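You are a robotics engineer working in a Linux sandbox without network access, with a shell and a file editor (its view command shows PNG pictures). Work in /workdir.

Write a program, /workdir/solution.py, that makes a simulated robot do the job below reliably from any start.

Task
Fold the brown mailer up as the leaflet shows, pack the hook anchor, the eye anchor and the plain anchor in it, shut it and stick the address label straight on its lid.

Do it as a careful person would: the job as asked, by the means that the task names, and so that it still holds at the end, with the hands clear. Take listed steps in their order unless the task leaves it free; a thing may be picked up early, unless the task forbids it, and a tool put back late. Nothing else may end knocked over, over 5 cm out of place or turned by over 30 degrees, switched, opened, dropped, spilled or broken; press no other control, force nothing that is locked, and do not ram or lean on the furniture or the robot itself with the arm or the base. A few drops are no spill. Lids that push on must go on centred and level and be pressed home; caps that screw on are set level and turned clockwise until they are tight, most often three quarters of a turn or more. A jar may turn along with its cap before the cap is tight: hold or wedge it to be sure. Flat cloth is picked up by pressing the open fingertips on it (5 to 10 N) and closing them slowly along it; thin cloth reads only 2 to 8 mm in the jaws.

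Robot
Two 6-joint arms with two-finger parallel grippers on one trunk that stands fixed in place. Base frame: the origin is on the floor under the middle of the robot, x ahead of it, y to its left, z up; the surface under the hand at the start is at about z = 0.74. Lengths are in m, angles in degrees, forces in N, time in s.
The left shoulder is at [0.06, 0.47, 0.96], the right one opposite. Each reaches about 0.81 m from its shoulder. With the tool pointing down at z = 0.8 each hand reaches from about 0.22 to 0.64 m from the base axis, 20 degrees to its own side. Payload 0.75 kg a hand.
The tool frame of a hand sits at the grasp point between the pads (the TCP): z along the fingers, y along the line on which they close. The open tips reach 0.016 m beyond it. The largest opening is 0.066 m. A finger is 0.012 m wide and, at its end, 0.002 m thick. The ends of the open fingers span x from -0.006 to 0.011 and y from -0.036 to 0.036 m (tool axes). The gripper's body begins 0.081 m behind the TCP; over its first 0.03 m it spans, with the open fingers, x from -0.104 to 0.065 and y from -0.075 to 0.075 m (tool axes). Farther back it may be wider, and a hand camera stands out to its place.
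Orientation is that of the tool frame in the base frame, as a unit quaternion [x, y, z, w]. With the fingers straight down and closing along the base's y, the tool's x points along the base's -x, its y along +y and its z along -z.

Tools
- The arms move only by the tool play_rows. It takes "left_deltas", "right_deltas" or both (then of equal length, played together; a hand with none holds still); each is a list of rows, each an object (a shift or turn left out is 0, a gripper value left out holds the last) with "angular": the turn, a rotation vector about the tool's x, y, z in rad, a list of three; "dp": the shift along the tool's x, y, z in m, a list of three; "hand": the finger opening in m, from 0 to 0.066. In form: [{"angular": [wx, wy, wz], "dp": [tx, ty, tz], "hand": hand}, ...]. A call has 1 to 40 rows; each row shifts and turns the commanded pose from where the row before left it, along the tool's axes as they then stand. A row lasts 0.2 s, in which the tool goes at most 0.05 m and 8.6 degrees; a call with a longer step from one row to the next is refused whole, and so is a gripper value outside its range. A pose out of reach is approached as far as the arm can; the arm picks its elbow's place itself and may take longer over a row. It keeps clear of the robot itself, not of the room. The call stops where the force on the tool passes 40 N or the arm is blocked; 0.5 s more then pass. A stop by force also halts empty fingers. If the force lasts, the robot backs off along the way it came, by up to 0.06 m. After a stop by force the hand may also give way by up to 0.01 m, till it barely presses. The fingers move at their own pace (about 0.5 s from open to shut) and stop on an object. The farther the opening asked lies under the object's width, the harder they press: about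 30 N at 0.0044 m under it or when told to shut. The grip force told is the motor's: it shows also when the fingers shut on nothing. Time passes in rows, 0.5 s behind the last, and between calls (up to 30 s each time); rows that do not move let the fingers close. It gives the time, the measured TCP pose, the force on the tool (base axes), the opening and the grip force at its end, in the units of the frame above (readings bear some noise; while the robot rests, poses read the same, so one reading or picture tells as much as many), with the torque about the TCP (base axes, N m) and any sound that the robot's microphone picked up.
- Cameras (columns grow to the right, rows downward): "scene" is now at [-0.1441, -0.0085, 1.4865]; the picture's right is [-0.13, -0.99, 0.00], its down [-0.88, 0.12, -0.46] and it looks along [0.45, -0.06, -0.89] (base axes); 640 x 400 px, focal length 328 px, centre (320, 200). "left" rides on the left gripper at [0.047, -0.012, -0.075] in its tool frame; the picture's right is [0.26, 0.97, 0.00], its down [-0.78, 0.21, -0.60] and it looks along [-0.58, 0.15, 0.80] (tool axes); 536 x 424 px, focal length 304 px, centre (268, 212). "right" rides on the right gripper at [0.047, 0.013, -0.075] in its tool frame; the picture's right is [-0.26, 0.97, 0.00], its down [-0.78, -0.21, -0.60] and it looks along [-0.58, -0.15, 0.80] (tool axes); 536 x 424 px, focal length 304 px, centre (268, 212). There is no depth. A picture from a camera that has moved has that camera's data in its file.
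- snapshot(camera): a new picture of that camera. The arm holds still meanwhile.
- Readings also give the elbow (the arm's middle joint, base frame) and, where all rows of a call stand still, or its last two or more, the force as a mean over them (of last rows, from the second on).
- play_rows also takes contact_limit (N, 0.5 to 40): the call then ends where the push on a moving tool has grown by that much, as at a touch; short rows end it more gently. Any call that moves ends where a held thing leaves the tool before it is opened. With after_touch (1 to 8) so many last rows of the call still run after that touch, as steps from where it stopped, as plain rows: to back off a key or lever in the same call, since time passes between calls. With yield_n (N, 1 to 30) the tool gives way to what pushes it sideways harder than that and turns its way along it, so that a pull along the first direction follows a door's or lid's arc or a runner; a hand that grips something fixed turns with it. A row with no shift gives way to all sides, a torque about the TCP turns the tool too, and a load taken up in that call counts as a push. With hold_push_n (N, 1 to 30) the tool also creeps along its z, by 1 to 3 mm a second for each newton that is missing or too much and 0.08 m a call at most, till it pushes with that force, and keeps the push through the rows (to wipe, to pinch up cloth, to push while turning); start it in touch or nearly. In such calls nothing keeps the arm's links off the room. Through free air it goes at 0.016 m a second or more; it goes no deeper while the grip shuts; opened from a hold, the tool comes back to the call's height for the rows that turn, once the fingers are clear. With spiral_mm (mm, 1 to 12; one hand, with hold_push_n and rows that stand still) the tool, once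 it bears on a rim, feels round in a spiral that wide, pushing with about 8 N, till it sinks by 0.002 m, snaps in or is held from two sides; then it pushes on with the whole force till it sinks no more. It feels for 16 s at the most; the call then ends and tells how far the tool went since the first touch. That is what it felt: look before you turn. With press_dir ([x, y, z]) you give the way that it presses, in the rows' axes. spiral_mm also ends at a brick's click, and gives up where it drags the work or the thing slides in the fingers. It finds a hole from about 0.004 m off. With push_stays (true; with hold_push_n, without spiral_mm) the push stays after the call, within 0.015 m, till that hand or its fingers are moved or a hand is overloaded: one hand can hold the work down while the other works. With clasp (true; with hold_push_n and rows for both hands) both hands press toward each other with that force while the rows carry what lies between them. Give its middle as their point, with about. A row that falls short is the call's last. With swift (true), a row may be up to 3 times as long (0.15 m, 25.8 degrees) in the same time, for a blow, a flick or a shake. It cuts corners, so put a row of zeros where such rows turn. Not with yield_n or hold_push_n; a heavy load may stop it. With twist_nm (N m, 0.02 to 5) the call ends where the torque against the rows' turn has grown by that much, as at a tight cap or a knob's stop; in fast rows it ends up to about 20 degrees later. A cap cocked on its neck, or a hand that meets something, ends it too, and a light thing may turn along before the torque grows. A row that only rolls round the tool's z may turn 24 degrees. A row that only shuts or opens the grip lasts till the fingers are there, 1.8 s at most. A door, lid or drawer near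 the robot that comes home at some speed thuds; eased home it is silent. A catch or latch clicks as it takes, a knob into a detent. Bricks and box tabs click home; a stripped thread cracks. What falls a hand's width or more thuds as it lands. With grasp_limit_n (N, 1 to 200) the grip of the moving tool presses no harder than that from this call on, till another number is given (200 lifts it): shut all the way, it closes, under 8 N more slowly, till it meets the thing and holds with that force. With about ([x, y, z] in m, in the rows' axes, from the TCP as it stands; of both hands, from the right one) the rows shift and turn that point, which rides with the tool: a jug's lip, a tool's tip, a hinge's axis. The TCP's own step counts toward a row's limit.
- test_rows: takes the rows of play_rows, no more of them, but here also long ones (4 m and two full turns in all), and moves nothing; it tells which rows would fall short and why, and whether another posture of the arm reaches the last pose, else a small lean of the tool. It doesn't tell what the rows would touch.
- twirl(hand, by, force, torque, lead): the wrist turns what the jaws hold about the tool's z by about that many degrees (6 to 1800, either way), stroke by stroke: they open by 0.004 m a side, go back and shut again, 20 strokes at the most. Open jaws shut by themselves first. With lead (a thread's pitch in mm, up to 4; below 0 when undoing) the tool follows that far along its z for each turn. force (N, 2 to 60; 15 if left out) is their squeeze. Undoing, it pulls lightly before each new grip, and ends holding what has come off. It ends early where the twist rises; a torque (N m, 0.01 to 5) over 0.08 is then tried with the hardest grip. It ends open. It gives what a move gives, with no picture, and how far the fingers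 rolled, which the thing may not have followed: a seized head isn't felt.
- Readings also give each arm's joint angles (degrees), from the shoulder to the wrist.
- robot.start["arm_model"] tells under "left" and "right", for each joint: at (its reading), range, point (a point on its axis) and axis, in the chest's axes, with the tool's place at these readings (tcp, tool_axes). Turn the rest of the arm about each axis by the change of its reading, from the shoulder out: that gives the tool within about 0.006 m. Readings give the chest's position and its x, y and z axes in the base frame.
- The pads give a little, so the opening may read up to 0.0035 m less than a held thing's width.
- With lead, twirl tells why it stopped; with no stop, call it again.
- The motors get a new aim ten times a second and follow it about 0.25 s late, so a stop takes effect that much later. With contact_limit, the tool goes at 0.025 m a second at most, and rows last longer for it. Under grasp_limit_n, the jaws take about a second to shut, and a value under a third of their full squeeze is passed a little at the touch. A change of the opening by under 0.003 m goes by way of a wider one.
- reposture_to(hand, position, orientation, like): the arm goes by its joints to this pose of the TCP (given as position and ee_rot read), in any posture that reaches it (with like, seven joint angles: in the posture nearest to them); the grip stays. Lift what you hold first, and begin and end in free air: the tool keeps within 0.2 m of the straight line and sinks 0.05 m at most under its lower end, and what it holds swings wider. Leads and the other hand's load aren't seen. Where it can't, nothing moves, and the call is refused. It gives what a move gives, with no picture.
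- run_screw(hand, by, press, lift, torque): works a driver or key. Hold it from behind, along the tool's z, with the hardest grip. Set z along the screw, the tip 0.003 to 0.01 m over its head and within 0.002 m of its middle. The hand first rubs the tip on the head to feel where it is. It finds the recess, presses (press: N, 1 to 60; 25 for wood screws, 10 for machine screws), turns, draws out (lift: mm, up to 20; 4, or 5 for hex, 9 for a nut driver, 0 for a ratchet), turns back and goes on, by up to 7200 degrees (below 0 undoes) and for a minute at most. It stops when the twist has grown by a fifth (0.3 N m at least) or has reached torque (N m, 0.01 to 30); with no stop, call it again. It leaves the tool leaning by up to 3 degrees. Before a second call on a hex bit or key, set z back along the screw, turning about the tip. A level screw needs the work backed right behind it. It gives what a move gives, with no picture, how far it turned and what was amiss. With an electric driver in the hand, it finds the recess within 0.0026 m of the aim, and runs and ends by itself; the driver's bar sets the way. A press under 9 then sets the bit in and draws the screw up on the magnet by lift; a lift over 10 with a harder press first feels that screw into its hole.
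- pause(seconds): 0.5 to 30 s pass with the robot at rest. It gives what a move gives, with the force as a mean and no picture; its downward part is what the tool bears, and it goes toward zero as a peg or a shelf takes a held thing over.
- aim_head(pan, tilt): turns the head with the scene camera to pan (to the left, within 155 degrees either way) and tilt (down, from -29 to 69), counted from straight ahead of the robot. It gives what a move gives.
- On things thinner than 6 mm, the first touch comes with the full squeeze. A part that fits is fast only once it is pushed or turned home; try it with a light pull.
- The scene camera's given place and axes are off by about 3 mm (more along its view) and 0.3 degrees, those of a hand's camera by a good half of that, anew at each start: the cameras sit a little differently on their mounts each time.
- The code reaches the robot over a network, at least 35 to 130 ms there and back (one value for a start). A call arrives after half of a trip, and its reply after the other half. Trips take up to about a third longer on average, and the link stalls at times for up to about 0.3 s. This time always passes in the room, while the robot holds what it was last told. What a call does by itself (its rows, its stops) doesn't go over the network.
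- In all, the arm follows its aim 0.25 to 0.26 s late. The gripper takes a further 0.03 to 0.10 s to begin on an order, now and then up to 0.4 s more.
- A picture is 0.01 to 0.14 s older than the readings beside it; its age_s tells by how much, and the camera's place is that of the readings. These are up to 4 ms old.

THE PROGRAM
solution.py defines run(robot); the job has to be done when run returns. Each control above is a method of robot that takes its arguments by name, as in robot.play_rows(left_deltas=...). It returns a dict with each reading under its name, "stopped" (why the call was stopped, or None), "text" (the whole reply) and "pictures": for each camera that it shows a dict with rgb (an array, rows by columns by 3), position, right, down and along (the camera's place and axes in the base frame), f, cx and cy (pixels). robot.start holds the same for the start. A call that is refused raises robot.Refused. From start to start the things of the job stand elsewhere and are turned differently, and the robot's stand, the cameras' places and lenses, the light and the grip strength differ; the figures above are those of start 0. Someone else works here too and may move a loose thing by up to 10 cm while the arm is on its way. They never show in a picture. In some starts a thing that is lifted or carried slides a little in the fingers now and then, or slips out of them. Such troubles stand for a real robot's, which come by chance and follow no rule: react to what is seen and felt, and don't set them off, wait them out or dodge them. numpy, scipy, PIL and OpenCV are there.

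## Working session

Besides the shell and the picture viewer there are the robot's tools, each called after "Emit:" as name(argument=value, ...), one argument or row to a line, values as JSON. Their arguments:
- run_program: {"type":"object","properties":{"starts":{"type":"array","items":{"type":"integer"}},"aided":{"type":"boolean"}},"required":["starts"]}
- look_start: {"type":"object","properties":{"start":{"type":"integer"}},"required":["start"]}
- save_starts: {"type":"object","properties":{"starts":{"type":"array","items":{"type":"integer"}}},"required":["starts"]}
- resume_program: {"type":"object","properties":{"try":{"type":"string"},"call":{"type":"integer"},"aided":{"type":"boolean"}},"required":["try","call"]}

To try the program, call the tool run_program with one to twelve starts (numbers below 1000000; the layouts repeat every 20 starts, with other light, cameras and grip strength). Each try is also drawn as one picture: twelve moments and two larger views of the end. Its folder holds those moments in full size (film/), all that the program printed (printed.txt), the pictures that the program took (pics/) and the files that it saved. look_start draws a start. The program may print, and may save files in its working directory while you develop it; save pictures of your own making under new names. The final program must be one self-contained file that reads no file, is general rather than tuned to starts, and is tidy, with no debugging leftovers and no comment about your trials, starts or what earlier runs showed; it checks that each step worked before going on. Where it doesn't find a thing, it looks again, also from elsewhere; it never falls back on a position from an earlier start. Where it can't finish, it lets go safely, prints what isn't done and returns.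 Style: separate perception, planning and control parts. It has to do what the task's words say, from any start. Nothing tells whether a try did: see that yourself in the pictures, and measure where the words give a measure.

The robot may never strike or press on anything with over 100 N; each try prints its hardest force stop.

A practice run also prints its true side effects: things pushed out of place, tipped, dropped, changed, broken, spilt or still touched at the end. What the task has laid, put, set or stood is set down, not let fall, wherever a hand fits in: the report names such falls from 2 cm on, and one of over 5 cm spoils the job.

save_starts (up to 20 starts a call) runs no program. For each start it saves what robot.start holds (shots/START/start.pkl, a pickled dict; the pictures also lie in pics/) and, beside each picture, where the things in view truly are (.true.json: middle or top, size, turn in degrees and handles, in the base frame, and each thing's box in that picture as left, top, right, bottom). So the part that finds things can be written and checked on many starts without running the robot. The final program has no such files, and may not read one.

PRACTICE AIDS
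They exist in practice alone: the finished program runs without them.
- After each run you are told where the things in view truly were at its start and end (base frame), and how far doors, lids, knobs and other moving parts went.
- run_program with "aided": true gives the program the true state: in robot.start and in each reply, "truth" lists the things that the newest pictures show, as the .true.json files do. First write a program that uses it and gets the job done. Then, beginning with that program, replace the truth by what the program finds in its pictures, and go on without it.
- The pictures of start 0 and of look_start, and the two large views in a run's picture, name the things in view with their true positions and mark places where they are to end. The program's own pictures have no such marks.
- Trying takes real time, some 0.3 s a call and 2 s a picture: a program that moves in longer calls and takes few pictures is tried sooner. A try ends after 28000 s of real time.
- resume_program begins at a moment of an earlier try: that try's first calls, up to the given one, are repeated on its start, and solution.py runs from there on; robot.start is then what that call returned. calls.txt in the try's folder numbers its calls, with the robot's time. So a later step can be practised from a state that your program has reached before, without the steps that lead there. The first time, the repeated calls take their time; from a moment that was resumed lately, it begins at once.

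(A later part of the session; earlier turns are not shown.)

```bash
cd /workdir; cat src/z_dev.py
```

```text
# ---------------------------------------------------------------- development harness
import pickle, glob
from PIL import Image
np.set_printoptions(precision=1,suppress=True,linewidth=200)
SH={'front wall':'F','back wall':'B','lid':'Lid','tuck flap':'T','left front ear':'lfe','right front ear':'rfe','left back ear':'lbe','right back ear':'rbe','left outer wall':'Lo','right outer wall':'Ro','left wall top':'Lt','right wall top':'Rt','left inner wall':'Li','right inner wall':'Ri','left lid wing':'lw','right lid wing':'rw'}
DQ18={LEFT:vec(-0.06,-0.24,0.36,1.01,-0.74,3.28),RIGHT:vec(0.38,0.39,-0.31,-1.88,0.39,1.56)}
class Spy:
    def __init__(s,robot,n=0):
        s.r=robot; s.start=robot.start; s.n=n; s.Refused=robot.Refused; s.T={}; s.seen=set(); s.note(robot.start); s.last=robot.start
    def note(s,r):
        if 'truth' in r:
            s.seen={t['name'] for t in r['truth']}
            for t in r['truth']: s.T[t['name']]=t
    def __getattr__(s,k):
        f=getattr(s.r,k)
        def g(**a):
            r=f(**a); s.n+=1; s.note(r); s.last=r
            x=[l for l in r['text'].split('\n') if any(w in l for w in('short','sound','click','thud','heard'))]
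            if r['stopped'] or x: print('  !!',s.n,(r['stopped'] or '')[:110],[l[:150] for l in x])
            return r
        return g
    def ang(s,n):
        for k,v in SH.items():
            if v==n: return s.T['brown mailer '+k]['now']
    def box(s):
        t=s.T['brown mailer']; ti=s.T.get('brown mailer front wall')
        yaw=t['yaw']+90
        return on_table(1000*t['centre'][0],1000*t['centre'][1],yaw)
def log(A,tag='',sides=()):
    s=A.robot; o=f'{s.n} {tag}'
    for side in sides:
        p=A.at(side).p; e=p-A.goal(side).p; F=A.frame.R.T@A.arm[side].felt
        o+=f" {HAND[side][0]}({p[0]:.0f},{p[1]:.0f},{p[2]:.0f}) e({e[0]:.0f},{e[1]:.0f},{e[2]:.0f}) F({F[0]:.0f},{F[1]:.0f},{F[2]:.0f}) w{A.arm[side].width:.1f}"
    d=tangles(A)
    o+=" | "+" ".join(f"{v}{'=' if 'brown mailer '+k in s.seen else '~'}{d[KEY[v]]:.0f}" for k,v in SH.items() if abs(d.get(KEY[v],0))>1.5)
    if 'brown mailer' in s.seen:
        t=s.T['brown mailer']; c=A.frame.inv(1000*vec(*t['centre'])); o+=f" box({c[0]:.0f},{c[1]:.0f},{c[2]:.0f} y{wrap(t['yaw']+90-A.frame.yaw):.0f} t{t['tilt']})"
    print(o)
def snap(A,cam,name=None):
    r=A.robot.snapshot(camera=cam); c=r['pictures'][cam]
    if name:
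        Image.fromarray(c['rgb']).save(name+'.png'); pickle.dump(dict(pic=c,truth=r.get('truth'),q={k:a.q for k,a in A.arm.items()},frame=tuple(A.frame),bel=pack(A.bel.__dict__),T=A.robot.T),open(name+'.pkl','wb'))
    return c
def pack(x):
    if isinstance(x,Pose): return ('POSE',x.p,x.R)
    if isinstance(x,dict): return {k:pack(v) for k,v in x.items()}
    return x
def unpack(x):
    if isinstance(x,tuple) and len(x)==3 and isinstance(x[0],str) and x[0]=='POSE': return Pose(x[1],x[2])
    if isinstance(x,dict): return {k:unpack(v) for k,v in x.items()}
    return x
def save(A,tag='',extra=None):
    n=A.robot.n; pickle.dump(pack(dict(arm={k:a.__dict__ for k,a in A.arm.items()},frame=A.frame,T=A.robot.T,bel=A.bel.__dict__,extra=extra)),open(f'st{n}.pkl','wb')); print('## checkpoint',n,tag)
def load(robot,run,n):
    d=unpack(pickle.load(open(glob.glob(f'/workdir/runs/{run}*/st{n}.pkl')[0],'rb')))
    A=Arms.__new__(Arms); A.robot=Spy(robot,n); A.robot.T={**d['T'],**A.robot.T}; A.frame=d['frame']; A.clicks=0; A.arm={}; A.extra=d['extra']; A.bel=Belief(); A.bel.__dict__=d['bel']
    for k,v in d['arm'].items(): A.arm[k]=Arm.__new__(Arm); A.arm[k].__dict__=v
    return A
KEY={'F':'front','B':'back','Lid':'lid','T':'flap','lfe':('ear',-1,1),'rfe':('ear',-1,-1),'lbe':('ear',1,1),'rbe':('ear',1,-1),'Lo':('outer',1),'Ro':('outer',-1),'Lt':('top',1),'Rt':('top',-1),'Li':('inner',1),'Ri':('inner',-1),'lw':('wing',1),'rw':('wing',-1)}
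def tangles(A):
    d={KEY[v]:A.robot.T['brown mailer '+k]['now'] for k,v in SH.items() if 'brown mailer '+k in A.robot.T}
    for wall,end in (('front',-1),('back',1)):
        for sd in ('left','right'):
            n=f'brown mailer {sd} {wall} ear'
            if n in A.robot.seen and f'brown mailer {wall} wall' not in A.robot.seen:
                ax=A.robot.box().R.T@vec(*A.robot.T[n]['axis']); k=end*(1 if sd=='left' else -1)
                d[wall]=atan2(k*ax[2],k*end*ax[0]); A.robot.T.setdefault(f'brown mailer {wall} wall',{})['now']=d[wall]
    return d
def look(A,side,name=None,mount=False,loose=None):
    n=name or f'v{A.robot.n+1}'
    v=View(snap(A,HAND[side],n)); B=A.bel; B.angles=tangles(A)
    if mount: B.mount[side]=measure_mount(v,side); print('mount',B.mount[side].p-nominal_mount(side).p)
    p0=A.at(side).p
    f=B.see(v,side,A.arm[side].q,loose)
    for k,a in A.arm.items(): a.calibrate(B.offsets(k))
    A.frame=B.place; t=A.robot.box()
    print(f'{A.robot.n} look {HAND[side][0]} {f.score:.2f} {f.pieces} tipshift',A.at(side).p-p0,'box-true',A.frame.p-t.p,round(A.frame.yaw-t.yaw,1))
    return f
def fresh(robot):
    A=Arms(Spy(robot)); A.bel=Belief()
    A.take(A.robot.aim_head(pan=0,tilt=60)); snap(A,'scene'); A.bel.put(A.robot.box(),0,0); A.frame=A.bel.place
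    for i,(p,back,cl) in enumerate([((-10,130,110),(0,0.25,1),(0,1,0)),((10,120,70),(0.25,0.7,1),(1,0,0)),((60,140,50),(0,0.5,1),(0,1,0))]):
        A.play({s:[Way(vec(*p)*[1,s,1],tool(vec(*back)*[1,s,1],vec(*cl)*[s,1,1]),OPEN)] for s in HAND},learn=True)
        for s in HAND: look(A,s,mount=i==0)
    print(A.bel.offsets(LEFT),A.bel.offsets(RIGHT)); snap(A,'scene')
    return A
def rebox(A,shift=2,spin=1):
    snap(A,'scene'); A.bel.put(A.robot.box(),shift,spin); A.frame=A.bel.place
def go(A,side,*ways,tag='',quiet=False,**k):
    ok=A.move(side,*ways,**k)
    if not quiet: log(A,tag,[side])
    return ok
def hold(A,side,u,v,tilt=20,force=18,gap=OPEN,back=None,closing=None):
    R=tool(lean(side*V,tilt) if back is None else back,side*U if closing is None else closing)
    A.move(side,Way(vec(u,v,90),R,gap,None,0*Z),Way(vec(u,v,20)),learn=True)
    go(A,side,Way(vec(u,v,5),speed=5),Way(force=-force*Z),tag='hold')
def unhold(A,side,z=90):
    p=A.at(side).p
    A.move(side,Way(force=0*Z),Way(vec(p[0],p[1],z),speed=20))
def pry(A,side,edge,out,radius,angle,tilt=20,closing=1,lg=False,push=4):
    """friction-lift with the outer fingertip"""
    back=lean(out,tilt); R=tool(back,closing*out); off=-closing*R[:,1]*OPEN/2
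    P=lambda r,z:edge+r*out+z*Z+off
    A.move(side,Way(P(6,70),R,OPEN,None,0*Z),Way(P(6,16)),learn=True)
    look(A,side)
    A.move(side,Way(P(6,8),R),learn=True)
    go(A,side,Way(P(6,0.5),speed=3),Way(force=-4*Z),tag='touch')
    z=(A.at(side).p-off)[2]; print('touch z',round(z,1))
    go(A,side,Way(P(0,z),speed=2,force=-5*Z-2*out),Way(force=-4*Z-push*out),Way(force=-2*Z-push*out),tag='edge')
    W=[Way(P(radius*(cos(a)-1),z+radius*sin(a)),speed=3.5,force=-push*(1+a/120)*(cos(a)*out+sin(a)*Z)) for a in steps(0,angle,6)]
    if lg:
        for i in range(0,len(W),3): go(A,side,*W[i:i+3])
    else: go(A,side,*W,tag='arc')
    a=angle-8; r=radius+14
    go(A,side,Way(P(r*cos(a)-radius,z+r*sin(a)),speed=6,force=0*Z),Way(P(12,r*sin(a)+10),speed=20),tag='free')
def nip(A,side,edge,out,length,angle,closing=1,sidelean=0,clear=3.5,squeeze=6,press=15,lg=True,tag='nip'):
    """edge: point on the free edge (z=0); out: outward direction; length: hinge to edge"""
    ax=np.cross(out,Z)          # folding axis
    def R(a): return turn(ax,a)@tool(lean(ax,sidelean),closing*out)
    a0=-3
    def P(a,w,heel,z=0): return heel+turn(ax,a)@out*w/2+z*Z
    heel=edge+(clear-OPEN)*out+3*Z
    A.move(side,Way(P(a0,OPEN,heel,60),R(a0),OPEN,None,0*Z),Way(P(a0,OPEN,heel,14)),learn=True,grasp_limit_n=squeeze)
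    look(A,side)
    A.move(side,Way(P(a0,OPEN,heel,8),R(a0)),learn=True)
    go(A,side,Way(P(a0,OPEN,heel,0),speed=3),Way(force=-8*Z),tag='touch')
    w=OPEN-clear
    A.arm[side].gap=0
    go(A,side,Way(P(a0,w,heel,0)),Way(),Way(),Way(force=-press*Z),tag='squeeze')
    W=[Way(P(a,w,heel),R(a)) for a in steps(a0,angle,3)]
    if lg:
        for i in range(0,len(W),4): go(A,side,*W[i:i+4],tag='  lift')
    else: go(A,side,*W,tag='lift')
    snap(A,'scene',tag+'_s'); log(A,'top',[side])
    A.arm[side].gap=OPEN
    go(A,side,Way(),Way(),Way(force=0*Z),Way(P(angle,w,heel,25)+5*out,speed=8),Way(P(angle,w,heel,80)),tag='free',grasp_limit_n=200)
def scoop_way(hinge,out,tilt=35,closing=1,gap=OPEN):
    R=tool(lean(out,tilt),closing*out); off=-closing*R[:,1]*gap/2
    def P(a,r,back=0):  # tip behind the panel at angle a
        return hinge+r*(cos(a)*out+sin(a)*Z)+(1.5+back)*(sin(a)*out-cos(a)*Z)+off
    return R,P,off

def drag2(A,target,force=10,pts=None,speed=8,tilt=20):
    pts=pts or {s:vec(0,s*120,3) for s in HAND}
    R={s:tool(lean(s*V,tilt),V) for s in HAND}
    A.play({s:[Way(pts[s]+70*Z,R[s],0,None,0*Z),Way(pts[s]+12*Z)] for s in HAND},learn=True,grasp_limit_n=200)
    A.play({s:[Way(pts[s],speed=4),Way(force=-force*Z)] for s in HAND}); log(A,'press',HAND)
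    rel=A.frame.inv@target; n=max(1,int(abs(rel.yaw)/5))
    A.play({s:[Way(k*rel.p*[1,1,0]+turn(Z,k*rel.yaw)@pts[s],speed=speed) for k in np.linspace(0,1,n+1)[1:]] for s in HAND})
    A.frame=target; log(A,'dragged',HAND)
    A.play({s:[Way(force=0*Z),Way(pts[s]+70*Z,speed=20)] for s in HAND}); rebox(A)
def tips(A,side,tag=''):
    p=A.at(side); w=A.arm[side].width; a,b=p.p+p.R[:,1]*w/2,p.p-p.R[:,1]*w/2
    print(f'{A.robot.n} {tag} tips',a.round(1),b.round(1),'w',round(w,1),'F',(A.frame.R.T@A.arm[side].felt).round(0))
def drag2(A,target,force=7,pts=None,speed=8,tilt=15):
    pts=pts or {s:vec(0,s*115,3) for s in HAND}
    R={s:tool(lean(s*V,tilt),V) for s in HAND}
    A.play({s:[Way(pts[s]+70*Z,R[s],0,None,0*Z),Way(pts[s]+12*Z)] for s in HAND},learn=True,grasp_limit_n=200)
    rel=A.frame.inv@target; n=max(1,int(abs(rel.yaw)/5))
    P={s:[k*rel.p*[1,1,0]+turn(Z,k*rel.yaw)@pts[s] for k in np.linspace(0,1,n+1)] for s in HAND}
    A.play({s:[Way(pts[s],speed=4),Way(force=-force*Z)]+[Way(b,speed=speed,force=-force*Z+0.5*force*unit(b-a)) for a,b in zip(P[s],P[s][1:])]+[Way(),Way(force=-force*Z)] for s in HAND})
    A.frame=target; log(A,'dragged',HAND)
    A.play({s:[Way(force=0*Z),Way(pts[s]+70*Z,speed=20)] for s in HAND}); rebox(A)
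def nip(A,side,edge,out,angle,closing=1,sidelean=0,clear=2.5,squeeze=13,press=24,tag='nip'):
    ax=np.cross(out,Z)
    def R(a): return turn(ax,a)@tool(lean(ax,sidelean),closing*out)
    def P(a,w,z=0): return heel+turn(ax,a)@out*w/2+z*Z
    heel=edge+(clear-OPEN)*out+3*Z; a0=-2.2
    A.move(side,Way(P(a0,OPEN,50),R(a0),OPEN,None,0*Z),Way(P(a0,OPEN,18)),learn=True,grasp_limit_n=squeeze)
    look(A,side)
    A.move(side,Way(P(a0,OPEN,8),R(a0)),learn=True)
    A.move(side,Way(P(a0,OPEN,1),speed=3),Way(force=-press*Z))
    A.arm[side].gap=54
    A.move(side,Way(P(a0,63,0)),Way(),Way(),Way(),*[Way(P(a,62.5),R(a)) for a in steps(a0,angle,3)],Way(),Way()); tips(A,side,tag); log(A)
    A.arm[side].gap=OPEN
    go(A,side,Way(),Way(),Way(force=0*Z),Way(P(angle,62,25)+5*out,speed=8),Way(P(angle/2,62,60),R(angle/2)),tag='free',grasp_limit_n=200)
def nip(A,side,edge,out,angle,closing=1,sidelean=0,clear=3,squeeze=6,press=15,tag='nip'):
    ax=np.cross(out,Z)
    def R(a): return turn(ax,a)@tool(lean(ax,sidelean),closing*out)
    def P(a,w,z=0): return heel+turn(ax,a)@out*w/2+z*Z
    heel=edge+(clear-OPEN)*out+3*Z; a0=-2.6
    A.move(side,Way(P(a0,OPEN,50),R(a0),OPEN,None,0*Z),Way(P(a0,OPEN,18)),learn=True,grasp_limit_n=squeeze)
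    look(A,side)
    A.move(side,Way(P(a0,OPEN,8),R(a0)),learn=True)
    A.move(side,Way(P(a0,OPEN,1),speed=3),Way(force=-press*Z))
    A.arm[side].gap=54
    A.move(side,Way(P(a0,63,0)),Way(),Way(),Way(),*[Way(P(a,62.5),R(a)) for a in steps(a0,angle,3)],Way(),Way()); tips(A,side,tag); log(A)
    A.arm[side].gap=OPEN
    go(A,side,Way(),Way(),Way(force=0*Z),Way(P(angle,62,25)+5*out,speed=8),Way(P(angle/2,62,60),R(angle/2)),tag='free',grasp_limit_n=200)
def ori(side,az,ln,roll):
    d=cos(az)*side*V-sin(az)*U
    return turn(np.cross(Z,d),ln)@turn(Z,side*roll)@tool(Z,side*U)
def ear_pt(end,side,ph,o,r=42,z=27):
    hinge=vec(end*WALL_U,side*EAR_V,0); d=cos(ph)*side*V-sin(ph)*end*U; n=sin(ph)*side*V+cos(ph)*end*U
    return hinge+r*d+z*Z+o*n
NORMAL=vec(45,25,110,0,45,45)
FLIP=vec(35,35,110,-90,-35,0)
def ear_ways(end,side,phs,z=16):
    W=[]
    for ph in phs:
        K=(-15,30,60,90,125,150)
        if end==BACK: az=np.interp(ph,K,(0,0,10,10,20,25)); ln=np.interp(ph,K,(45,45,45,45,50,50)); o=np.interp(ph,K,(22,11,7,5,3,4))
        else: az=np.interp(ph,K,(5,0,-5,-10,-10,-10)); ln=np.interp(ph,K,(40,40,40,38,35,35)); o=np.interp(ph,K,(24,13,6,5,6,6))
        W.append(Way(ear_pt(end,side,ph,o,44,z),ori(side,az,ln,-60),speed=9))
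    return W
def fold_ear(A,end,side,top=150,hold=12):
    w=ear_ways(end,side,[-18])[0]
    A.move(side,Way(w.p+30*side*V+65*Z,w.R,OPEN),Way(w.p+30*side*V+25*Z),learn=True); log(A,'hover',[side])
    A.bel.doubt(1.5,.5); look(A,side)
    go(A,side,Way(w.p+12*side*V+8*Z,w.R,0),Way(w.p),learn=True,tag='start')
    for phs in ((0,15,30),(45,60),(75,90),(108,125),(138,top)): go(A,side,*ear_ways(end,side,phs),tag=str(phs[-1]))
    A.wait(hold); log(A)
    W=ear_ways(end,side,(125,100,75,60))
    go(A,side,*[w._replace(speed=15) for w in W],Way(W[-1].p+35*side*V+40*Z),tag='free')
def nip(A,side,edge,out,angle,closing=1,clear=3,squeeze=6,press=15,tag='nip',hold=3):
    ax=np.cross(out,Z)
    def R(a): return turn(ax,a)@tool(Z,closing*out)
    def P(a,w,z=0): return heel+turn(ax,a)@out*w/2+z*Z
    heel=edge+(clear-OPEN)*out+3*Z; a0=-2.6
    A.move(side,Way(P(a0,OPEN,50),R(a0),OPEN,None,0*Z),Way(P(a0,OPEN,18)),learn=True,grasp_limit_n=squeeze)
    A.bel.doubt(1.5,.5); look(A,side)
    go(A,side,Way(P(a0,OPEN,8),R(a0)),learn=True,tag='over')
    A.move(side,Way(P(a0,OPEN,1),speed=3),Way(force=-press*Z))
    A.arm[side].gap=54
    A.move(side,Way(P(a0,63,0)),Way(),Way(),Way(),*[Way(P(a,62.5),R(a)) for a in steps(a0,angle,3)],*[Way()]*(5*hold)); tips(A,side,tag); log(A)
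    A.arm[side].gap=OPEN
    go(A,side,Way(),Way(),Way(force=0*Z),Way(P(angle,62,25)+5*out,speed=8),Way(P(angle/2,62,70),R(angle/2)),tag='free',grasp_limit_n=200)
def fold_ear(A,end,side,top=150,hold=12):
    w=ear_ways(end,side,[-18])[0]
    A.move(side,Way(w.p+30*side*V+65*Z,w.R,OPEN),Way(w.p+30*side*V+25*Z),learn=True)
    A.bel.doubt(1.5,.5); look(A,side)
    A.move(side,Way(w.p+12*side*V+8*Z,w.R,0),Way(w.p),learn=True)
    go(A,side,*ear_ways(end,side,(0,15,30,45,60,75,90,108,125,138,top)),tag='ear')
    A.wait(hold)
    W=ear_ways(end,side,(125,100,75,60))
    go(A,side,*[w._replace(speed=15) for w in W],Way(W[-1].p+35*side*V+40*Z),tag='free')
def side_R(side,l,bk=6): return turn(V,bk)@tool(lean(side*V,l),-V)
def scoop_side(A,side,u=-8):
    R=side_R(side,33,0); c=-side*R[:,1]; g=OPEN
    def O(v,z): return vec(u,side*v,z)-c*g/2
    A.move(side,Way(O(230,60),R,g),Way(O(230,25)),learn=True)
    A.bel.doubt(1.5,.5); look(A,side)
    go(A,side,Way(O(228,4),R,speed=10),learn=True,tag='low')
    def P(a,r): return O(98.3+r*cos(a)+1.5*sin(a),1.5+r*sin(a)-1.5*cos(a))
< truncated lines 247-312 >
...),Way(R=side_R(side,0,0)),Way(),tag='0'); tab(A,side)
        go(A,side,Way(R=side_R(side,-7,0)),Way(),tag='-7'); tab(A,side)
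        go(A,side,Way(gap=14,force=0*Z),Way(),Way(R=side_R(side,5,0)),tag='loose'); tab(A,side)
def seat(A,side,u=-8):
    go(A,side,Way(gap=24),Way(vec(u,side*95,72),speed=15),Way(vec(u,side*91,68),side_R(side,0,0),3),Way(),learn=True,tag='over'); tab(A,side)
    go(A,side,Way(vec(u,side*91,61),speed=4),Way(force=-26*Z),Way(),tag='top'); tab(A,side)
    go(A,side,Way(force=0*Z),Way(vec(u,side*93,72)),tag='off'); tab(A,side)
def roll_side(A,side,u=-8):
    def W(I,l,g,speed=6):
        R=ori(side,0,l,np.interp(I[0],(110,205),(-90,-72))); return Way(vec(u,side*I[0],I[1])-side*R[:,1]*g/2,R,g,speed)
    w=W((190,135),15,OPEN)
    A.move(side,Way(w.p+[0,0,10])); A.reposture(side,w.p,w.R,TURNED)
    A.move(side,W((200,110),20,OPEN,20),learn=True); A.bel.doubt(1.5,.5); look(A,side)
    A.move(side,W((215,100),22,52,20),W((205,60),22,52,20),learn=True)
    go(A,side,*[W((101+120*cos(a),120*sin(a)-18),25,52,10) for a in (42,55,65,78,90)],*[W(*x) for x in (((83,98),25,52),((68,88),25,52),((58,76),25,54),((50,62),25,57))],
       *[W(*x) for x in (((51,45),21,54),((55,28),16,50),((62,19),12,43),((76,22),8,28),((89,30),5,12))],tag='in'); tab(A,side)
    c=vec(u,side*95,30)
    go(A,side,Way(c,side_R(side,5,0),0,force=0*Z),Way(),Way(),Way(force=-8*Z),Way(R=side_R(side,0,0)),Way(R=side_R(side,-7,0)),Way(),tag='-7'); tab(A,side)
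    A.move(side,Way(gap=14,force=0*Z),Way(R=side_R(side,0,0)))
def shove(A,side,target,u=-8):
    A.move(side,Way(vec(u,side*95,75),side_R(side,0,0),26),Way(vec(u,side*95,32),speed=15),Way(gap=0),Way(),Way())
    T=A.goal(side); rel=A.frame.inv@target; rel=Pose(rel.p*[1,1,0],rel.R); G=rel@T
    go(A,side,Way(G.p,G.R,speed=15),Way(),tag='carry')
    A.bel.put(target,3,1.5); A.frame=A.bel.place
    go(A,side,Way(gap=26),Way(),Way(vec(u,side*95,85),speed=15),tag='up')
def seat2(A):
    A.play({s:[Way(vec(-8,s*95,85),side_R(s,8,0),OPEN,None,0*Z)] for s in HAND},learn=True)
    for s in HAND: look(A,s)
    A.play({s:[Way(vec(-8,s*92,70),side_R(s,5,0),3),Way()] for s in HAND},learn=True)
    A.play({s:[Way(vec(-8,s*91,61),speed=4),Way(force=-26*Z),Way()] for s in HAND}); log(A,'seat',HAND)
    A.play({s:[Way(force=0*Z),Way(vec(-8,s*95,110))] for s in HAND}); log(A,'off')
def anchor(A,name):
    t=A.robot.T[name+' anchor']; c=A.frame.inv(1000*vec(*t['centre'])); d=A.frame.R.T@vec(cos(t['yaw']),sin(t['yaw']),0)
    return c,d,1000*t['size'][0]
def pack_one(A,name,u,v,ln):
    side=RIGHT; c,d,L=anchor(A,name); g=c+(33-L/2)*d; g[2]=11
    R=tool(Z,np.cross(d,Z))
    A.move(side,Way(g+100*Z,R,36),Way(g+25*Z),learn=True)
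    go(A,side,Way(g+8*Z,speed=8),learn=True,tag='over')
    go(A,side,Way(g,speed=4),Way(gap=0),Way(),Way(),tag='grip')
    Rp=tool(lean(-U,ln),-U); P=vec(u,v,7); b=-Rp[:,2]
    go(A,side,Way(g+20*Z,speed=8),Way(vec(g[0],g[1]+20,85)),Way(vec(-25,-170,85),Rp),Way(P+85*b),Way(P+30*b,speed=15),learn=True,carrying=True,tag='carry')
    snap(A,'right',name+'_in')
    go(A,side,Way(P+10*b,speed=8),learn=True,carrying=True)
    go(A,side,Way(P,speed=3),Way(),carrying=True,tag='down')
    go(A,side,Way(gap=24),Way(),Way(P+40*b,speed=10),Way(P+95*b),Way(vec(-25,-170,100)),tag='up')
    snap(A,'scene'); t=A.robot.T[name+' anchor']; print(name,anchor(A,name)[0],t['yaw'],t['tilt'])
def lid_angles(th,ph=0,ps=0):
    b=np.interp(th,(-6,5),(84,88)); return {'back':b,'lid':th+90-b,('wing',1):ph,('wing',-1):ph,'flap':ps}
def wing_pt(s,th,ph,o,d,a): return folded(('wing',s),lid_angles(th,ph))(vec(LID_U+a,s*(87+d),1.5-o))
def lid_angles(th,ph=0,ps=0):
    b=np.interp(th,(-6,5),(84,90)); return {'back':b,'lid':th+90-b,('wing',1):ph,('wing',-1):ph,'flap':ps}
def cur_th(A): a=tangles(A); return a['back']+a['lid']-90
def wing_grip(s,th,ph,ln=25):
    F=folded(('wing',s),lid_angles(th,ph)); return Pose(F(vec(LID_U+72,s*(87+28),1.5)),F.R@tool(cos(ln)*U+sin(ln)*s*V,-s*Z))
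def back_of(T,d): return T.p-d*T.R[:,2]
def wings1(A):
    th=cur_th(A); G={s:wing_grip(s,th,0) for s in HAND}
    A.play({s:[Way(back_of(G[s],60)+20*s*V,G[s].R,OPEN)] for s in HAND},learn=True)
    A.bel.doubt(3,1)
    for s in HAND: look(A,s)
    A.play({s:[Way(back_of(G[s],40),G[s].R,40),Way(G[s].p,speed=15)] for s in HAND},learn=True)
    A.play({s:[Way(gap=0),Way(),Way()] for s in HAND}); log(A,'pinch',HAND)
    for r,l in ((20,20),(50,45),(85,50),(116,50),(116,50),(85,50),(58,85),(58,116),(58,116),(58,58)):
        A.play({s:[Way(*wing_grip(s,th,a),speed=5)] for s,a in ((RIGHT,r),(LEFT,l))}); log(A,str((r,l)),HAND)
    A.play({s:[Way(gap=30),Way(),Way(back_of(wing_grip(s,th,58),50),speed=15)] for s in HAND}); snap(A,'scene','wings1'); log(A,'free')
def flap_grip(th,ps,dg=25):
    F=folded('flap',lid_angles(th,0,ps)); return Pose(F(vec(FLAP_U+24,-40,1.5)),F.R@tool(cos(dg)*U-sin(dg)*V,Z))
def flap1(A):
    side=RIGHT; th=cur_th(A); G=flap_grip(th,0)
    A.move(side,Way(vec(30,-130,200)),Way(vec(40,-120,235),G.R,OPEN),Way(back_of(G,40)),learn=True)
    go(A,side,Way(G.p,gap=40,speed=15),Way(gap=0),Way(),Way(),tag='pinch')
    for aa in ((15,30),(45,60),(75,90),(100,108)): go(A,side,*[Way(*flap_grip(th,a),speed=5) for a in aa],tag=str(aa[-1]))
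    A.wait(3)
    go(A,side,*[Way(*flap_grip(th,a),speed=8) for a in (90,75,58)],Way(gap=30),Way(),Way(back_of(flap_grip(th,58),45),speed=15),tag='free')
    snap(A,'scene','flap1'); log(A)
def wedge(name,point,R,th,angles,grow=0):
    F=folded('lid',angles); loc=F.inv(folded(name,angles)(point)); g=max(loc[2]+2+grow,0)
    return Way(F(loc-g/2*Z),F.R@R,g,5)
def flap2(A):
    side=RIGHT; th=cur_th(A); R=tool(cos(20)*U-sin(20)*V,Z)
    W=lambda ps,r=36:wedge('flap',vec(FLAP_U+r,-15,-1),R,th,lid_angles(th,0,ps))
    w=W(52,40); b=-w.R[:,2]
    A.move(side,Way(A.goal(side).p+30*Z),Way(w.p+35*b,w.R,w.gap),Way(w.p+15*b,speed=10),learn=True)
    for aa in ((52,65),(80,95),(110,130),(150,165)): go(A,side,*[W(a,np.interp(a,(52,95),(40,36))) for a in aa],tag=str(aa[-1]))
    go(A,side,Way(gap=4),Way(),Way(),tag='squeeze'); A.wait(8); log(A)
    go(A,side,*[W(a) for a in (150,130,110,90)],Way(W(90).p+30*b,speed=15),tag='free'); snap(A,'scene','flap2'); log(A)
def wings2(A):
    th=cur_th(A)
    W=lambda s,ph,d=35:wedge(('wing',s),vec(LID_U+56,s*(87+d),-1),tool(cos(62)*U+sin(62)*s*V,-s*Z),th,lid_angles(th,ph))
    w={s:W(s,52,39) for s in HAND}
    A.play({s:[Way(vec(40,s*170,215)),Way(w[s].p-45*w[s].R[:,2],w[s].R,OPEN)] for s in HAND},learn=True)
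    for s in HAND: look(A,s)
    A.play({s:[Way(w[s].p-15*w[s].R[:,2],w[s].R,w[s].gap,10)] for s in HAND},learn=True)
    for aa in ((52,65),(80,95),(110,130),(150,165)): A.play({s:[W(s,a,np.interp(a,(52,95),(39,35))) for a in aa] for s in HAND}); log(A,str(aa[-1]),HAND)
    A.play({s:[Way(gap=4),Way(),Way()] for s in HAND}); log(A,'squeeze',HAND); A.wait(8); log(A)
    A.play({s:[W(s,a) for a in (150,130,110,90)]+[Way(W(s,90).p-40*w[s].R[:,2],speed=15)] for s in HAND}); snap(A,'scene','wings2'); log(A,'free')
def log(A,tag='',sides=()):
    s=A.robot; o=f'{s.n} {tag}'
    for side in sides:
        p=A.at(side).p; e=p-A.goal(side).p; F=A.frame.R.T@A.arm[side].felt
        o+=f" {HAND[side][0]}({p[0]:.0f},{p[1]:.0f},{p[2]:.0f}) e({e[0]:.0f},{e[1]:.0f},{e[2]:.0f}) F({F[0]:.0f},{F[1]:.0f},{F[2]:.0f}) w{A.arm[side].width:.1f}"
    d=tangles(A); done=min(d.get(('inner',1),0),d.get(('inner',-1),0))>80
    o+=" | "+" ".join(f"{v}{'=' if 'brown mailer '+k in s.seen else '~'}{d[KEY[v]]:.0f}" for k,v in SH.items() if abs(d.get(KEY[v],0))>1.5 and (not done or v in('B','Lid','T','lw','rw')))
    if 'brown mailer' in s.seen:
        t=s.T['brown mailer']; c=A.frame.inv(1000*vec(*t['centre'])); o+=f" box({c[0]:.0f},{c[1]:.0f},{c[2]:.0f} y{wrap(t['yaw']+90-A.frame.yaw):.0f} t{t['tilt']})"
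    print(o)
def hold_wall(A,s,u=-25,force=12):
    R=ori(s,0,30,-70)
    A.move(s,Way(vec(u,s*135,130),R,0,None,0*Z),Way(vec(u,s*100,72),speed=15),learn=True)
    go(A,s,Way(vec(u,s*96,60),speed=4),Way(force=-force*Z),tag='hold')
def wedge(name,point,R,angles,room):
    F=folded('lid',angles); loc=F.inv(folded(name,angles)(point)); g=max(loc[2]+room,0)
    return Way(F(loc-g/2*Z),F.R@R,g,5)
def flap2(A):
    side=RIGHT; th=cur_th(A); R=tool(cos(20)*U-sin(20)*V,Z)
    W=lambda ps,r=35:wedge('flap',vec(FLAP_U+r,-15,-1),R,lid_angles(th,0,ps),np.interp(ps,(100,150),(9,2)))
    w=W(52,37); b=-w.R[:,2]
    A.move(side,Way(A.goal(side).p+30*Z),Way(w.p+35*b,w.R,w.gap),Way(w.p+15*b,speed=10),learn=True)
    for aa in ((52,65),(80,95),(110,130),(150,165)): go(A,side,*[W(a,np.interp(a,(52,95),(37,35))) for a in aa],tag=str(aa[-1]))
    go(A,side,Way(gap=4),Way(),Way(),tag='squeeze'); A.wait(8); log(A)
    go(A,side,*[W(a) for a in (150,130,110,90)],Way(W(90).p+30*b,speed=15),tag='free'); snap(A,'scene','flap2'); log(A)
def wings2(A):
    th=cur_th(A)
    W=lambda s,ph,d=34:wedge(('wing',s),vec(LID_U+56,s*(87+d),-1),tool(cos(62)*U+sin(62)*s*V,-s*Z),lid_angles(th,ph),np.interp(ph,(100,150),(9,2)))
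    w={s:W(s,55,35) for s in HAND}
    A.play({s:[Way(vec(40,s*180,200),ori(s,0,40,0)),Way(w[s].p-45*w[s].R[:,2],w[s].R,OPEN)] for s in HAND},learn=True)
    for s in HAND: snap(A,HAND[s],f'w2{HAND[s]}')
    A.play({s:[Way(w[s].p-15*w[s].R[:,2],w[s].R,w[s].gap,10)] for s in HAND},learn=True)
    for aa in ((55,65),(80,95),(110,130),(150,165)): A.play({s:[W(s,a) for a in aa] for s in HAND}); log(A,str(aa[-1]),HAND)
    A.play({s:[Way(gap=4),Way(),Way()] for s in HAND}); log(A,'squeeze',HAND); A.wait(8); log(A)
    A.play({s:[W(s,a) for a in (150,130,110,90)]+[Way(W(s,90).p-40*w[s].R[:,2],speed=15)] for s in HAND}); snap(A,'scene','wings2'); log(A,'free')
def shut(A):
    side=RIGHT
    def W(th,o=0,a=80): return Way(folded('lid',lid_angles(th))(vec(LID_U+a,-20,-o)),tool(lean(-V,25)+U*np.interp(th,(0,60),(0.25,0)),-V),0,8)
    w=W(-6,25)
    A.move(side,Way(vec(70,-150,190),w.R,0),Way(vec(105,-100,190)),w._replace(speed=20),learn=True)
    for aa in (((-6,12),(10,8)),((25,3),),((35,0),),((50,0),),((62,0),),((72,0),),((82,0),),((90,0),)): go(A,side,*[W(*a) for a in aa],tag=str(aa[-1]))
    go(A,side,Way(force=-15*Z),Way(),tag='press'); A.wait(5)
    go(A,side,Way(force=0*Z),Way(A.goal(side).p+15*Z,speed=5),Way(vec(-20,-130,150)),tag='free')
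def wings1(A):
    th=cur_th(A); G={s:wing_grip(s,th,0) for s in HAND}
    A.play({s:[Way(back_of(G[s],60)+20*s*V,G[s].R,OPEN)] for s in HAND},learn=True)
    A.bel.doubt(3,1)
    for s in HAND: look(A,s)
    A.play({s:[Way(back_of(G[s],40),G[s].R,40),Way(G[s].p,speed=15)] for s in HAND},learn=True)
    A.play({s:[Way(gap=0),Way(),Way(),Way(force=-6*Z)]+[Way(*wing_grip(s,th,x[s<0]),speed=5) for x in ((20,20),(45,50),(50,85),(50,116),(50,116),(50,85),(85,58),(116,58),(116,58),(85,58),(58,58))] for s in HAND}); log(A,'rolled',HAND)
    A.play({s:[Way(gap=30,force=0*Z),Way(),Way(back_of(wing_grip(s,th,58),50),speed=15)] for s in HAND}); snap(A,'scene','wings1'); log(A,'free')
def flap1(A):
    side=RIGHT; th=cur_th(A); G=flap_grip(th,0)
    A.move(side,Way(vec(30,-130,200)),Way(vec(40,-120,235),G.R,OPEN),Way(back_of(G,40)),learn=True)
    go(A,side,Way(G.p,gap=40,speed=15),Way(gap=0),Way(),Way(),Way(force=-7*Z),tag='pinch')
    for aa in ((15,30,45,60),(75,90,100,108)): go(A,side,*[Way(*flap_grip(th,a),speed=5) for a in aa],tag=str(aa[-1]))
    A.wait(3)
    go(A,side,*[Way(*flap_grip(th,a),speed=8) for a in (90,75,58)],Way(gap=30,force=0*Z),Way(),Way(back_of(flap_grip(th,58),45),speed=15),tag='free')
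    snap(A,'scene','flap1'); log(A)
def flap2(A):
    side=RIGHT; th=cur_th(A); R=tool(cos(20)*U-sin(20)*V,Z)
    W=lambda ps,r=34:wedge('flap',vec(FLAP_U+r,-15,-1),R,lid_angles(th,0,ps),np.interp(ps,(110,150),(15,2)))
    w=W(52,35); b=-w.R[:,2]
    A.move(side,Way(A.goal(side).p+30*Z),Way(w.p+35*b,w.R,w.gap),Way(w.p+15*b,speed=10),learn=True)
    for aa in ((52,65),(80,95),(110,130),(150,165)): go(A,side,*[W(a) for a in aa],tag=str(aa[-1]))
    go(A,side,Way(gap=4),Way(),Way(),tag='squeeze'); A.wait(5); log(A)
    go(A,side,*[W(a) for a in (150,130,110,90)],Way(W(90).p+30*b,speed=15),tag='free'); snap(A,'scene','flap2'); log(A)
def shut(A):
    side=RIGHT; th0=cur_th(A)
    def W(th,inn,o=0):
        F=folded('lid',lid_angles(th)); c=F(vec(FLAP_U+1.5-inn,-10,0)); R=turn(V,-np.interp(th,(-6,40,80),(-8,8,25)))@tool(lean(-V,22),-U)
        return Way(c-o*R[:,2]+np.interp(th,(-6,40,80),(-6,-2,4))*U,R,30,6)
    A.move(side,Way(vec(70,-150,200),W(th0,0).R,30),W(th0,0,25)._replace(speed=25),learn=True)
    for aa in (((th0,5),),((10,7),),((25,8),),((40,8),),((52,8),),((64,8),),((72,8),),((79,8),)):
        go(A,side,*[W(th,0,-i) for th,i in aa],tag=str(aa[-1]))
    snap(A,'scene','tucked')
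    R=tool(lean(-V,20),-U)
    go(A,side,Way(A.goal(side).p+12*Z+10*U,speed=5),Way(vec(-35,0,95),R,0,8),tag='over')
    go(A,side,Way(vec(-35,0,60),speed=5),Way(force=-15*Z),Way(),tag='press'); A.wait(5)
    go(A,side,Way(force=0*Z),Way(A.goal(side).p+15*Z,speed=5),Way(vec(-20,-130,150)),tag='free')
def wings2(A,hold=2):
    th=cur_th(A)
    W=lambda s,ph,d=34:wedge(('wing',s),vec(LID_U+56,s*(87+d),-1),tool(cos(62)*U+sin(62)*s*V,-s*Z),lid_angles(th,ph),np.interp(ph,(110,150),(13,2)))
    w={s:W(s,55,35) for s in HAND}
    A.play({s:[Way(vec(40,s*180,200),ori(s,0,40,0)),Way(w[s].p-45*w[s].R[:,2],w[s].R,OPEN)] for s in HAND},learn=True)
    for s in HAND: snap(A,HAND[s],f'w2{HAND[s]}')
    A.play({s:[Way(w[s].p-15*w[s].R[:,2],w[s].R,w[s].gap,10)] for s in HAND},learn=True)
    A.play({s:[W(s,a) for a in (55,65,80,95,110,130,150,165)]+[Way(gap=4),Way(),Way()] for s in HAND}); log(A,'squeeze',HAND); A.wait(hold)
    A.play({s:[W(s,a) for a in (150,130,110,90)]+[Way(W(s,90).p-40*w[s].R[:,2],speed=15)] for s in HAND}); snap(A,'scene','wings2'); log(A,'free')
def shut(A):
    side=RIGHT; th0=cur_th(A); v=-10
    def Rt(t): return turn(V,-t)@tool(lean(-V,18),-U)
    def W(th,ps,t,g,up=0):
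        R=Rt(t); p=folded('flap',lid_angles(th,0,ps))(vec(FLAP_U+30,v,0)); return Way(p-R[:,1]*(g/2+1)-up*R[:,2],R,g,5)
    A.move(side,Way(vec(50,-150,220),Rt(0),48),W(th0,60,-4,48,20)._replace(speed=25),learn=True)
    for aa in (((th0,60,-4,48),(5,72,-4,48)),((15,86,-4,46),(25,99,-4,42)),((35,106,0,36),),((50,108,10,37),),((60,108,18,38),),((66,107,22,38),),((71,104,24,39),)):
        go(A,side,*[W(*a) for a in aa],tag=str(aa[-1][:2]))
    def T(th,t,g):
        R=Rt(t); return Way(folded('lid',lid_angles(th))(vec(FLAP_U-32,v,0))+R[:,1]*(g/2+1),R,g,4)
    go(A,side,T(72,5,45),T(76,0,60),tag='off')
    go(A,side,T(82,0,60),T(90,0,60),Way(force=-10*Z),Way(),tag='press'); A.wait(10)
    go(A,side,Way(force=0*Z),Way(A.goal(side).p+15*Z,speed=4),Way(A.goal(side).p+50*Z),Way(vec(-20,-150,150)),tag='free')
def lab(A,tag=''):
    t=A.robot.T['address label']; f=A.robot.T['label feeder']
    print('   label',tag,'address label' in A.robot.seen,A.frame.inv(1000*vec(*t['centre'])),1000*vec(*t['size']),t['yaw'],t['tilt'],t['foot_top_z'],'feeder',f['centre'][:2],f['yaw'])
```

```bash
cd /workdir; ls dev old old/* runs | head -150; cat dev/s3.py dev/lay.py dev/pv.py; cat solution.py | tail -60
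```

```text
dev:
base0.py
base1.py
base2.py
bk.py
clear.py
dry.py
f1.py
f2.py
f3.py
f4.py
f5.py
fit0.py
kin.py
lab.py
lay.py
lid.py
o1.py
opt.py
pv.py
q.py
rect.py
s1.py
s2.py
s3.py
slot.py
t1.py
t2.py
t3.py
t4.py

old:
src1

old/src1:
a_geom.py
b_percept.py
c_control.py
z_dev.py

runs:
002_start0
003_start0
004_start18
005_start18
006_start18
007_start18
008_start18
009_start18
010_start18
011_start18
012_start18
013_start18
014_start18
015_start18
016_start18
017_start18
018_start18
019_start18
020_start18
021_start18
022_start18
023_start18
024_start18
025_start18
026_start18
027_start18
028_start18
029_start18
030_start18
031_start18
032_start18
033_start18
034_start18
035_start18
036_start18
037_start18
038_start18
039_start18
040_start18
041_start18
042_start18
043_start18
044_start18
045_start18
046_start18
047_start18
048_start18
049_start18
050_start18
051_start18
052_start18
exec(open('/workdir/dev/lay.py').read())
UP={'front':87,'back':84}
def done(s): return {('outer',s):90,('top',s):86,('inner',s):94,('ear',1,s):90,('ear',-1,s):90}
walls=[plan_hold(LEFT,25,30,35),plan_hold(LEFT,5,20,20),plan_hold(LEFT,-20,204,10)]+[f(e) for e in WALLS for f in (plan_ear_nip,plan_ear_scoop,plan_wall)]
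side=lambda s:[plan_hold(-s,-8,-s*30,20),plan_side_nip(s),plan_ear(BACK,s),plan_ear(FRONT,s),plan_side_scoop(s),plan_side_roll(s)]
lid=[f(s,-6) for s in HAND for f in (plan_wing_bend,plan_wing_squeeze)]+[plan_flap(-6),plan_shut(-6),*plan_show(),plan_lay(WORLD),plan_tack(),plan_smooth(),*map(plan_seat,HAND)]+[plan_put(a,c,-1) for a in ANCHORS for c in (U,-U)]
ST=[('W',on_table(340,25),{},walls),('R',on_table(340,25),UP,side(RIGHT)),('L',on_table(345,-70),{**UP,**done(RIGHT)},side(LEFT)),('P',on_table(390,-25),{**UP,**done(RIGHT),**done(LEFT)},lid)]
if __name__=='__main__':
  if sys.argv[1]=='0':
    for k,w,a,P in ST: print(k,[int(within_reach(p,w)) for p in P])
  for n in range(int(sys.argv[1]),20,2):
    O=obstacles(n); o=f'{n}'; t=time.time()
    for k,w,a,P in ST:
        s=choose_site(on_table(900,0),w,a,P,O); H=s(swept(P)); C=s(card_points(a))
        o+=f' | {k}({s.p[0]:.0f},{s.p[1]:.0f},{s.yaw:.0f}){"" if all(within_reach(p,s) for p in P) else "!"} '+'/'.join('%d'%min(99,x) for x in (clearance(C,O),clearance(H,O[:2]),clearance(H,O[2:]),clearance(H,[MOUNTING_PLATE])))
    print(o,f'{time.time()-t:.0f}s',flush=True)
exec(open('/workdir/dev/pv.py').read())
def things(n):
    d={}
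    for f in glob.glob(f'/workdir/shots/{n}/pics/*.true.json'):
        t=json.load(open(f)); t=t if isinstance(t,list) else t.get('things',t)
        d.update({x['name']:x for x in t})
    return d
def start(n): return pickle.load(open(f'/workdir/shots/{n}/start.pkl','rb'))
def apose(t):
    d=vec(cos(t['yaw']),sin(t['yaw']),0); return Pose(1000*vec(*t['centre'])+(33-500*t['size'][0])*d,turn(Z,t['yaw']))
def lpose(t): return Pose(1000*vec(*t['centre']),turn(Z,t['yaw']+90))
def obstacles(n):
    T=things(n); e=T['eye anchor']; tr=on_table(1000*e['centre'][0],1000*e['centre'][1],e['yaw'])@planar(-4,-1); L=lpose(T['address label'])
    return [Block(tr,vec(87,110),16),Block(tr,vec(62,85),36),Block(L@planar(31,0),vec(71,60),77)]
import sys,pickle,time,glob,json
from PIL import Image
for f in ('a_geom','b_percept','b_things','c_plan','c_control'): exec(open(f'/workdir/src/{f}.py').read())
np.set_printoptions(precision=1,suppress=True,linewidth=200)
DQ18={LEFT:vec(-0.06,-0.24,0.36,1.01,-0.74,3.28),RIGHT:vec(0.38,0.39,-0.31,-1.88,0.39,1.56)}
def draw(view,seen,angles,sc=1,panels=NAMES):
    im=cv2.resize(view.rgb.astype(np.uint8),None,fx=sc,fy=sc,interpolation=cv2.INTER_CUBIC)
    P=Probes(view,seen,angles,4,panels)
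    if P.count:
        s=P.scores(np.zeros(P.count))
        for o,k in zip(P.origin,s):
            if np.isfinite(k): cv2.circle(im,tuple(np.round((o+.5)*sc-.5).astype(int)),1,(0,255,0) if k>.3 else (255,0,0),-1)
    return im
def grid(ims,cols,out='/workdir/v/a.png'):
    h=max(i.shape[0] for i in ims);w=max(i.shape[1] for i in ims)
    ims=[np.pad(i,((0,h-i.shape[0]),(0,w-i.shape[1]),(0,0))) for i in ims]
    while len(ims)%cols: ims.append(ims[0]*0)
    Image.fromarray(np.vstack([np.hstack(ims[i:i+cols]) for i in range(0,len(ims),cols)])).save(out)
def tbox(truth):
    for t in truth:
        if t['name']=='brown mailer': return on_table(1000*t['centre'][0],1000*t['centre'][1],t['yaw']+90)
SH={'front wall':'front','back wall':'back','lid':'lid','tuck flap':'flap','left front ear':('ear',-1,1),'right front ear':('ear',-1,-1),'left back ear':('ear',1,1),'right back ear':('ear',1,-1),'left outer wall':('outer',1),'right outer wall':('outer',-1),'left wall top':('top',1),'right wall top':('top',-1),'left inner wall':('inner',1),'right inner wall':('inner',-1),'left lid wing':('wing',1),'right lid wing':('wing',-1)}
def unpack(x):
    if isinstance(x,tuple) and len(x)==3 and isinstance(x[0],str) and x[0]=='POSE': return Pose(x[1],x[2])
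    if isinstance(x,dict): return {k:unpack(v) for k,v in x.items()}
    return x
def shot(name):
    r,n=name.split('/'); d=pickle.load(open(glob.glob(f'/workdir/runs/{r}_*/{n}.pkl')[0],'rb'))
    v=View(d['pic']); B=Belief(); o=unpack(d['bel']); n_=len(o['x']); B.x[:n_]=o['x']; B.P[:n_,:n_]=o['P']; B.mount=o['mount']; T=d['T']
    B.angles={v_:T['brown mailer '+k]['now'] for k,v_ in SH.items() if 'brown mailer '+k in T}
    box=tbox(T.values()); side=None
    for s in HAND:
        if np.linalg.norm(B.camera(s,d['q'][s]).p-v.pose.p)<60: side=s
    cam=v.pose if side is None else B.camera(side,d['q'][side])
    return v,B,box,side,cam,d
    w=W(52,35); b=-w.R[:,2]
    A.move(side,Way(A.goal(side).p+30*Z),Way(w.p+35*b,w.R,w.gap),Way(w.p+15*b,speed=10),learn=True)
    for aa in ((52,65),(80,95),(110,130),(150,165)): go(A,side,*[W(a) for a in aa],tag=str(aa[-1]))
    go(A,side,Way(gap=4),Way(),Way(),tag='squeeze'); A.wait(5); log(A)
    go(A,side,*[W(a) for a in (150,130,110,90)],Way(W(90).p+30*b,speed=15),tag='free'); snap(A,'scene','flap2'); log(A)
def shut(A):
    side=RIGHT; th0=cur_th(A)
    def W(th,inn,o=0):
        F=folded('lid',lid_angles(th)); c=F(vec(FLAP_U+1.5-inn,-10,0)); R=turn(V,-np.interp(th,(-6,40,80),(-8,8,25)))@tool(lean(-V,22),-U)
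        return Way(c-o*R[:,2]+np.interp(th,(-6,40,80),(-6,-2,4))*U,R,30,6)
    A.move(side,Way(vec(70,-150,200),W(th0,0).R,30),W(th0,0,25)._replace(speed=25),learn=True)
    for aa in (((th0,5),),((10,7),),((25,8),),((40,8),),((52,8),),((64,8),),((72,8),),((79,8),)):
        go(A,side,*[W(th,0,-i) for th,i in aa],tag=str(aa[-1]))
    snap(A,'scene','tucked')
    R=tool(lean(-V,20),-U)
    go(A,side,Way(A.goal(side).p+12*Z+10*U,speed=5),Way(vec(-35,0,95),R,0,8),tag='over')
    go(A,side,Way(vec(-35,0,60),speed=5),Way(force=-15*Z),Way(),tag='press'); A.wait(5)
    go(A,side,Way(force=0*Z),Way(A.goal(side).p+15*Z,speed=5),Way(vec(-20,-130,150)),tag='free')
def wings2(A,hold=2):
    th=cur_th(A)
    W=lambda s,ph,d=34:wedge(('wing',s),vec(LID_U+56,s*(87+d),-1),tool(cos(62)*U+sin(62)*s*V,-s*Z),lid_angles(th,ph),np.interp(ph,(110,150),(13,2)))
    w={s:W(s,55,35) for s in HAND}
    A.play({s:[Way(vec(40,s*180,200),ori(s,0,40,0)),Way(w[s].p-45*w[s].R[:,2],w[s].R,OPEN)] for s in HAND},learn=True)
    for s in HAND: snap(A,HAND[s],f'w2{HAND[s]}')
    A.play({s:[Way(w[s].p-15*w[s].R[:,2],w[s].R,w[s].gap,10)] for s in HAND},learn=True)
    A.play({s:[W(s,a) for a in (55,65,80,95,110,130,150,165)]+[Way(gap=4),Way(),Way()] for s in HAND}); log(A,'squeeze',HAND); A.wait(hold)
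    A.play({s:[W(s,a) for a in (150,130,110,90)]+[Way(W(s,90).p-40*w[s].R[:,2],speed=15)] for s in HAND}); snap(A,'scene','wings2'); log(A,'free')
def shut(A):
    side=RIGHT; th0=cur_th(A); v=-10
    def Rt(t): return turn(V,-t)@tool(lean(-V,18),-U)
    def W(th,ps,t,g,up=0):
        R=Rt(t); p=folded('flap',lid_angles(th,0,ps))(vec(FLAP_U+30,v,0)); return Way(p-R[:,1]*(g/2+1)-up*R[:,2],R,g,5)
    A.move(side,Way(vec(50,-150,220),Rt(0),48),W(th0,60,-4,48,20)._replace(speed=25),learn=True)
    for aa in (((th0,60,-4,48),(5,72,-4,48)),((15,86,-4,46),(25,99,-4,42)),((35,106,0,36),),((50,108,10,37),),((60,108,18,38),),((66,107,22,38),),((71,104,24,39),)):
        go(A,side,*[W(*a) for a in aa],tag=str(aa[-1][:2]))
    def T(th,t,g):
        R=Rt(t); return Way(folded('lid',lid_angles(th))(vec(FLAP_U-32,v,0))+R[:,1]*(g/2+1),R,g,4)
    go(A,side,T(72,5,45),T(76,0,60),tag='off')
    go(A,side,T(82,0,60),T(90,0,60),Way(force=-10*Z),Way(),tag='press'); A.wait(10)
    go(A,side,Way(force=0*Z),Way(A.goal(side).p+15*Z,speed=4),Way(A.goal(side).p+50*Z),Way(vec(-20,-150,150)),tag='free')
def lab(A,tag=''):
    t=A.robot.T['address label']; f=A.robot.T['label feeder']
    print('   label',tag,'address label' in A.robot.seen,A.frame.inv(1000*vec(*t['centre'])),1000*vec(*t['size']),t['yaw'],t['tilt'],t['foot_top_z'],'feeder',f['centre'][:2],f['yaw'])
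def run(robot):
    A=load(robot,'051',294); side=LEFT; v=-20; top=59.5
    dip=32; R=tool(-cos(dip)*U+sin(dip)*Z,-Z); Rr=ori(RIGHT,-15,38,0)
    A.move(RIGHT,Way(vec(30,-85,110),Rr,OPEN))
    go(A,side,Way(vec(-11,150,140),R),Way(vec(-11,v-3,125)),learn=True,carrying=True); snap(A,'right','s0'); snap(A,'left','t0'); lab(A)
    go(A,side,Way(vec(-11,v-3,110),speed=6),learn=True,carrying=True); snap(A,'right','s1'); lab(A)
    for k,(u,z) in enumerate(((-11,99),(-17,88),(-21,77),(-23,67))):
        go(A,side,Way(vec(u,v-3,z),speed=3),carrying=True); snap(A,'right',f's{k+2}'); lab(A)
    A.move(RIGHT,Way(vec(25,v,75),Rr,0,15),learn=True)
    go(A,RIGHT,Way(vec(25,v,top),speed=4),Way(force=-8*Z),Way(),tag='dab')
    go(A,RIGHT,Way(force=0*Z),Way(vec(15,v,68),speed=6),Way(vec(2,v,66)),Way(vec(2,v,top),speed=4),Way(force=-10*Z),Way(),tag='dab'); snap(A,'left','t1'); lab(A); save(A,'held')
    p=A.goal(side).p
    go(A,side,Way(p+4*R[:,1]*-1,gap=8),Way(),tag='open'); snap(A,'left','t2'); lab(A)
    for k,b in enumerate((8,18,35)):
        go(A,side,Way(p-4*R[:,1]-b*U+0.3*max(b-15,0)*Z,speed=3)); snap(A,'left',f't{k+3}'); lab(A)
    go(A,side,Way(vec(-50,60,130)))
    go(A,RIGHT,Way(force=0*Z),Way(vec(10,v,80),speed=8),Way(vec(35,-75,110),gap=OPEN)); snap(A,'right','s9'); lab(A); save(A,'laid')
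```

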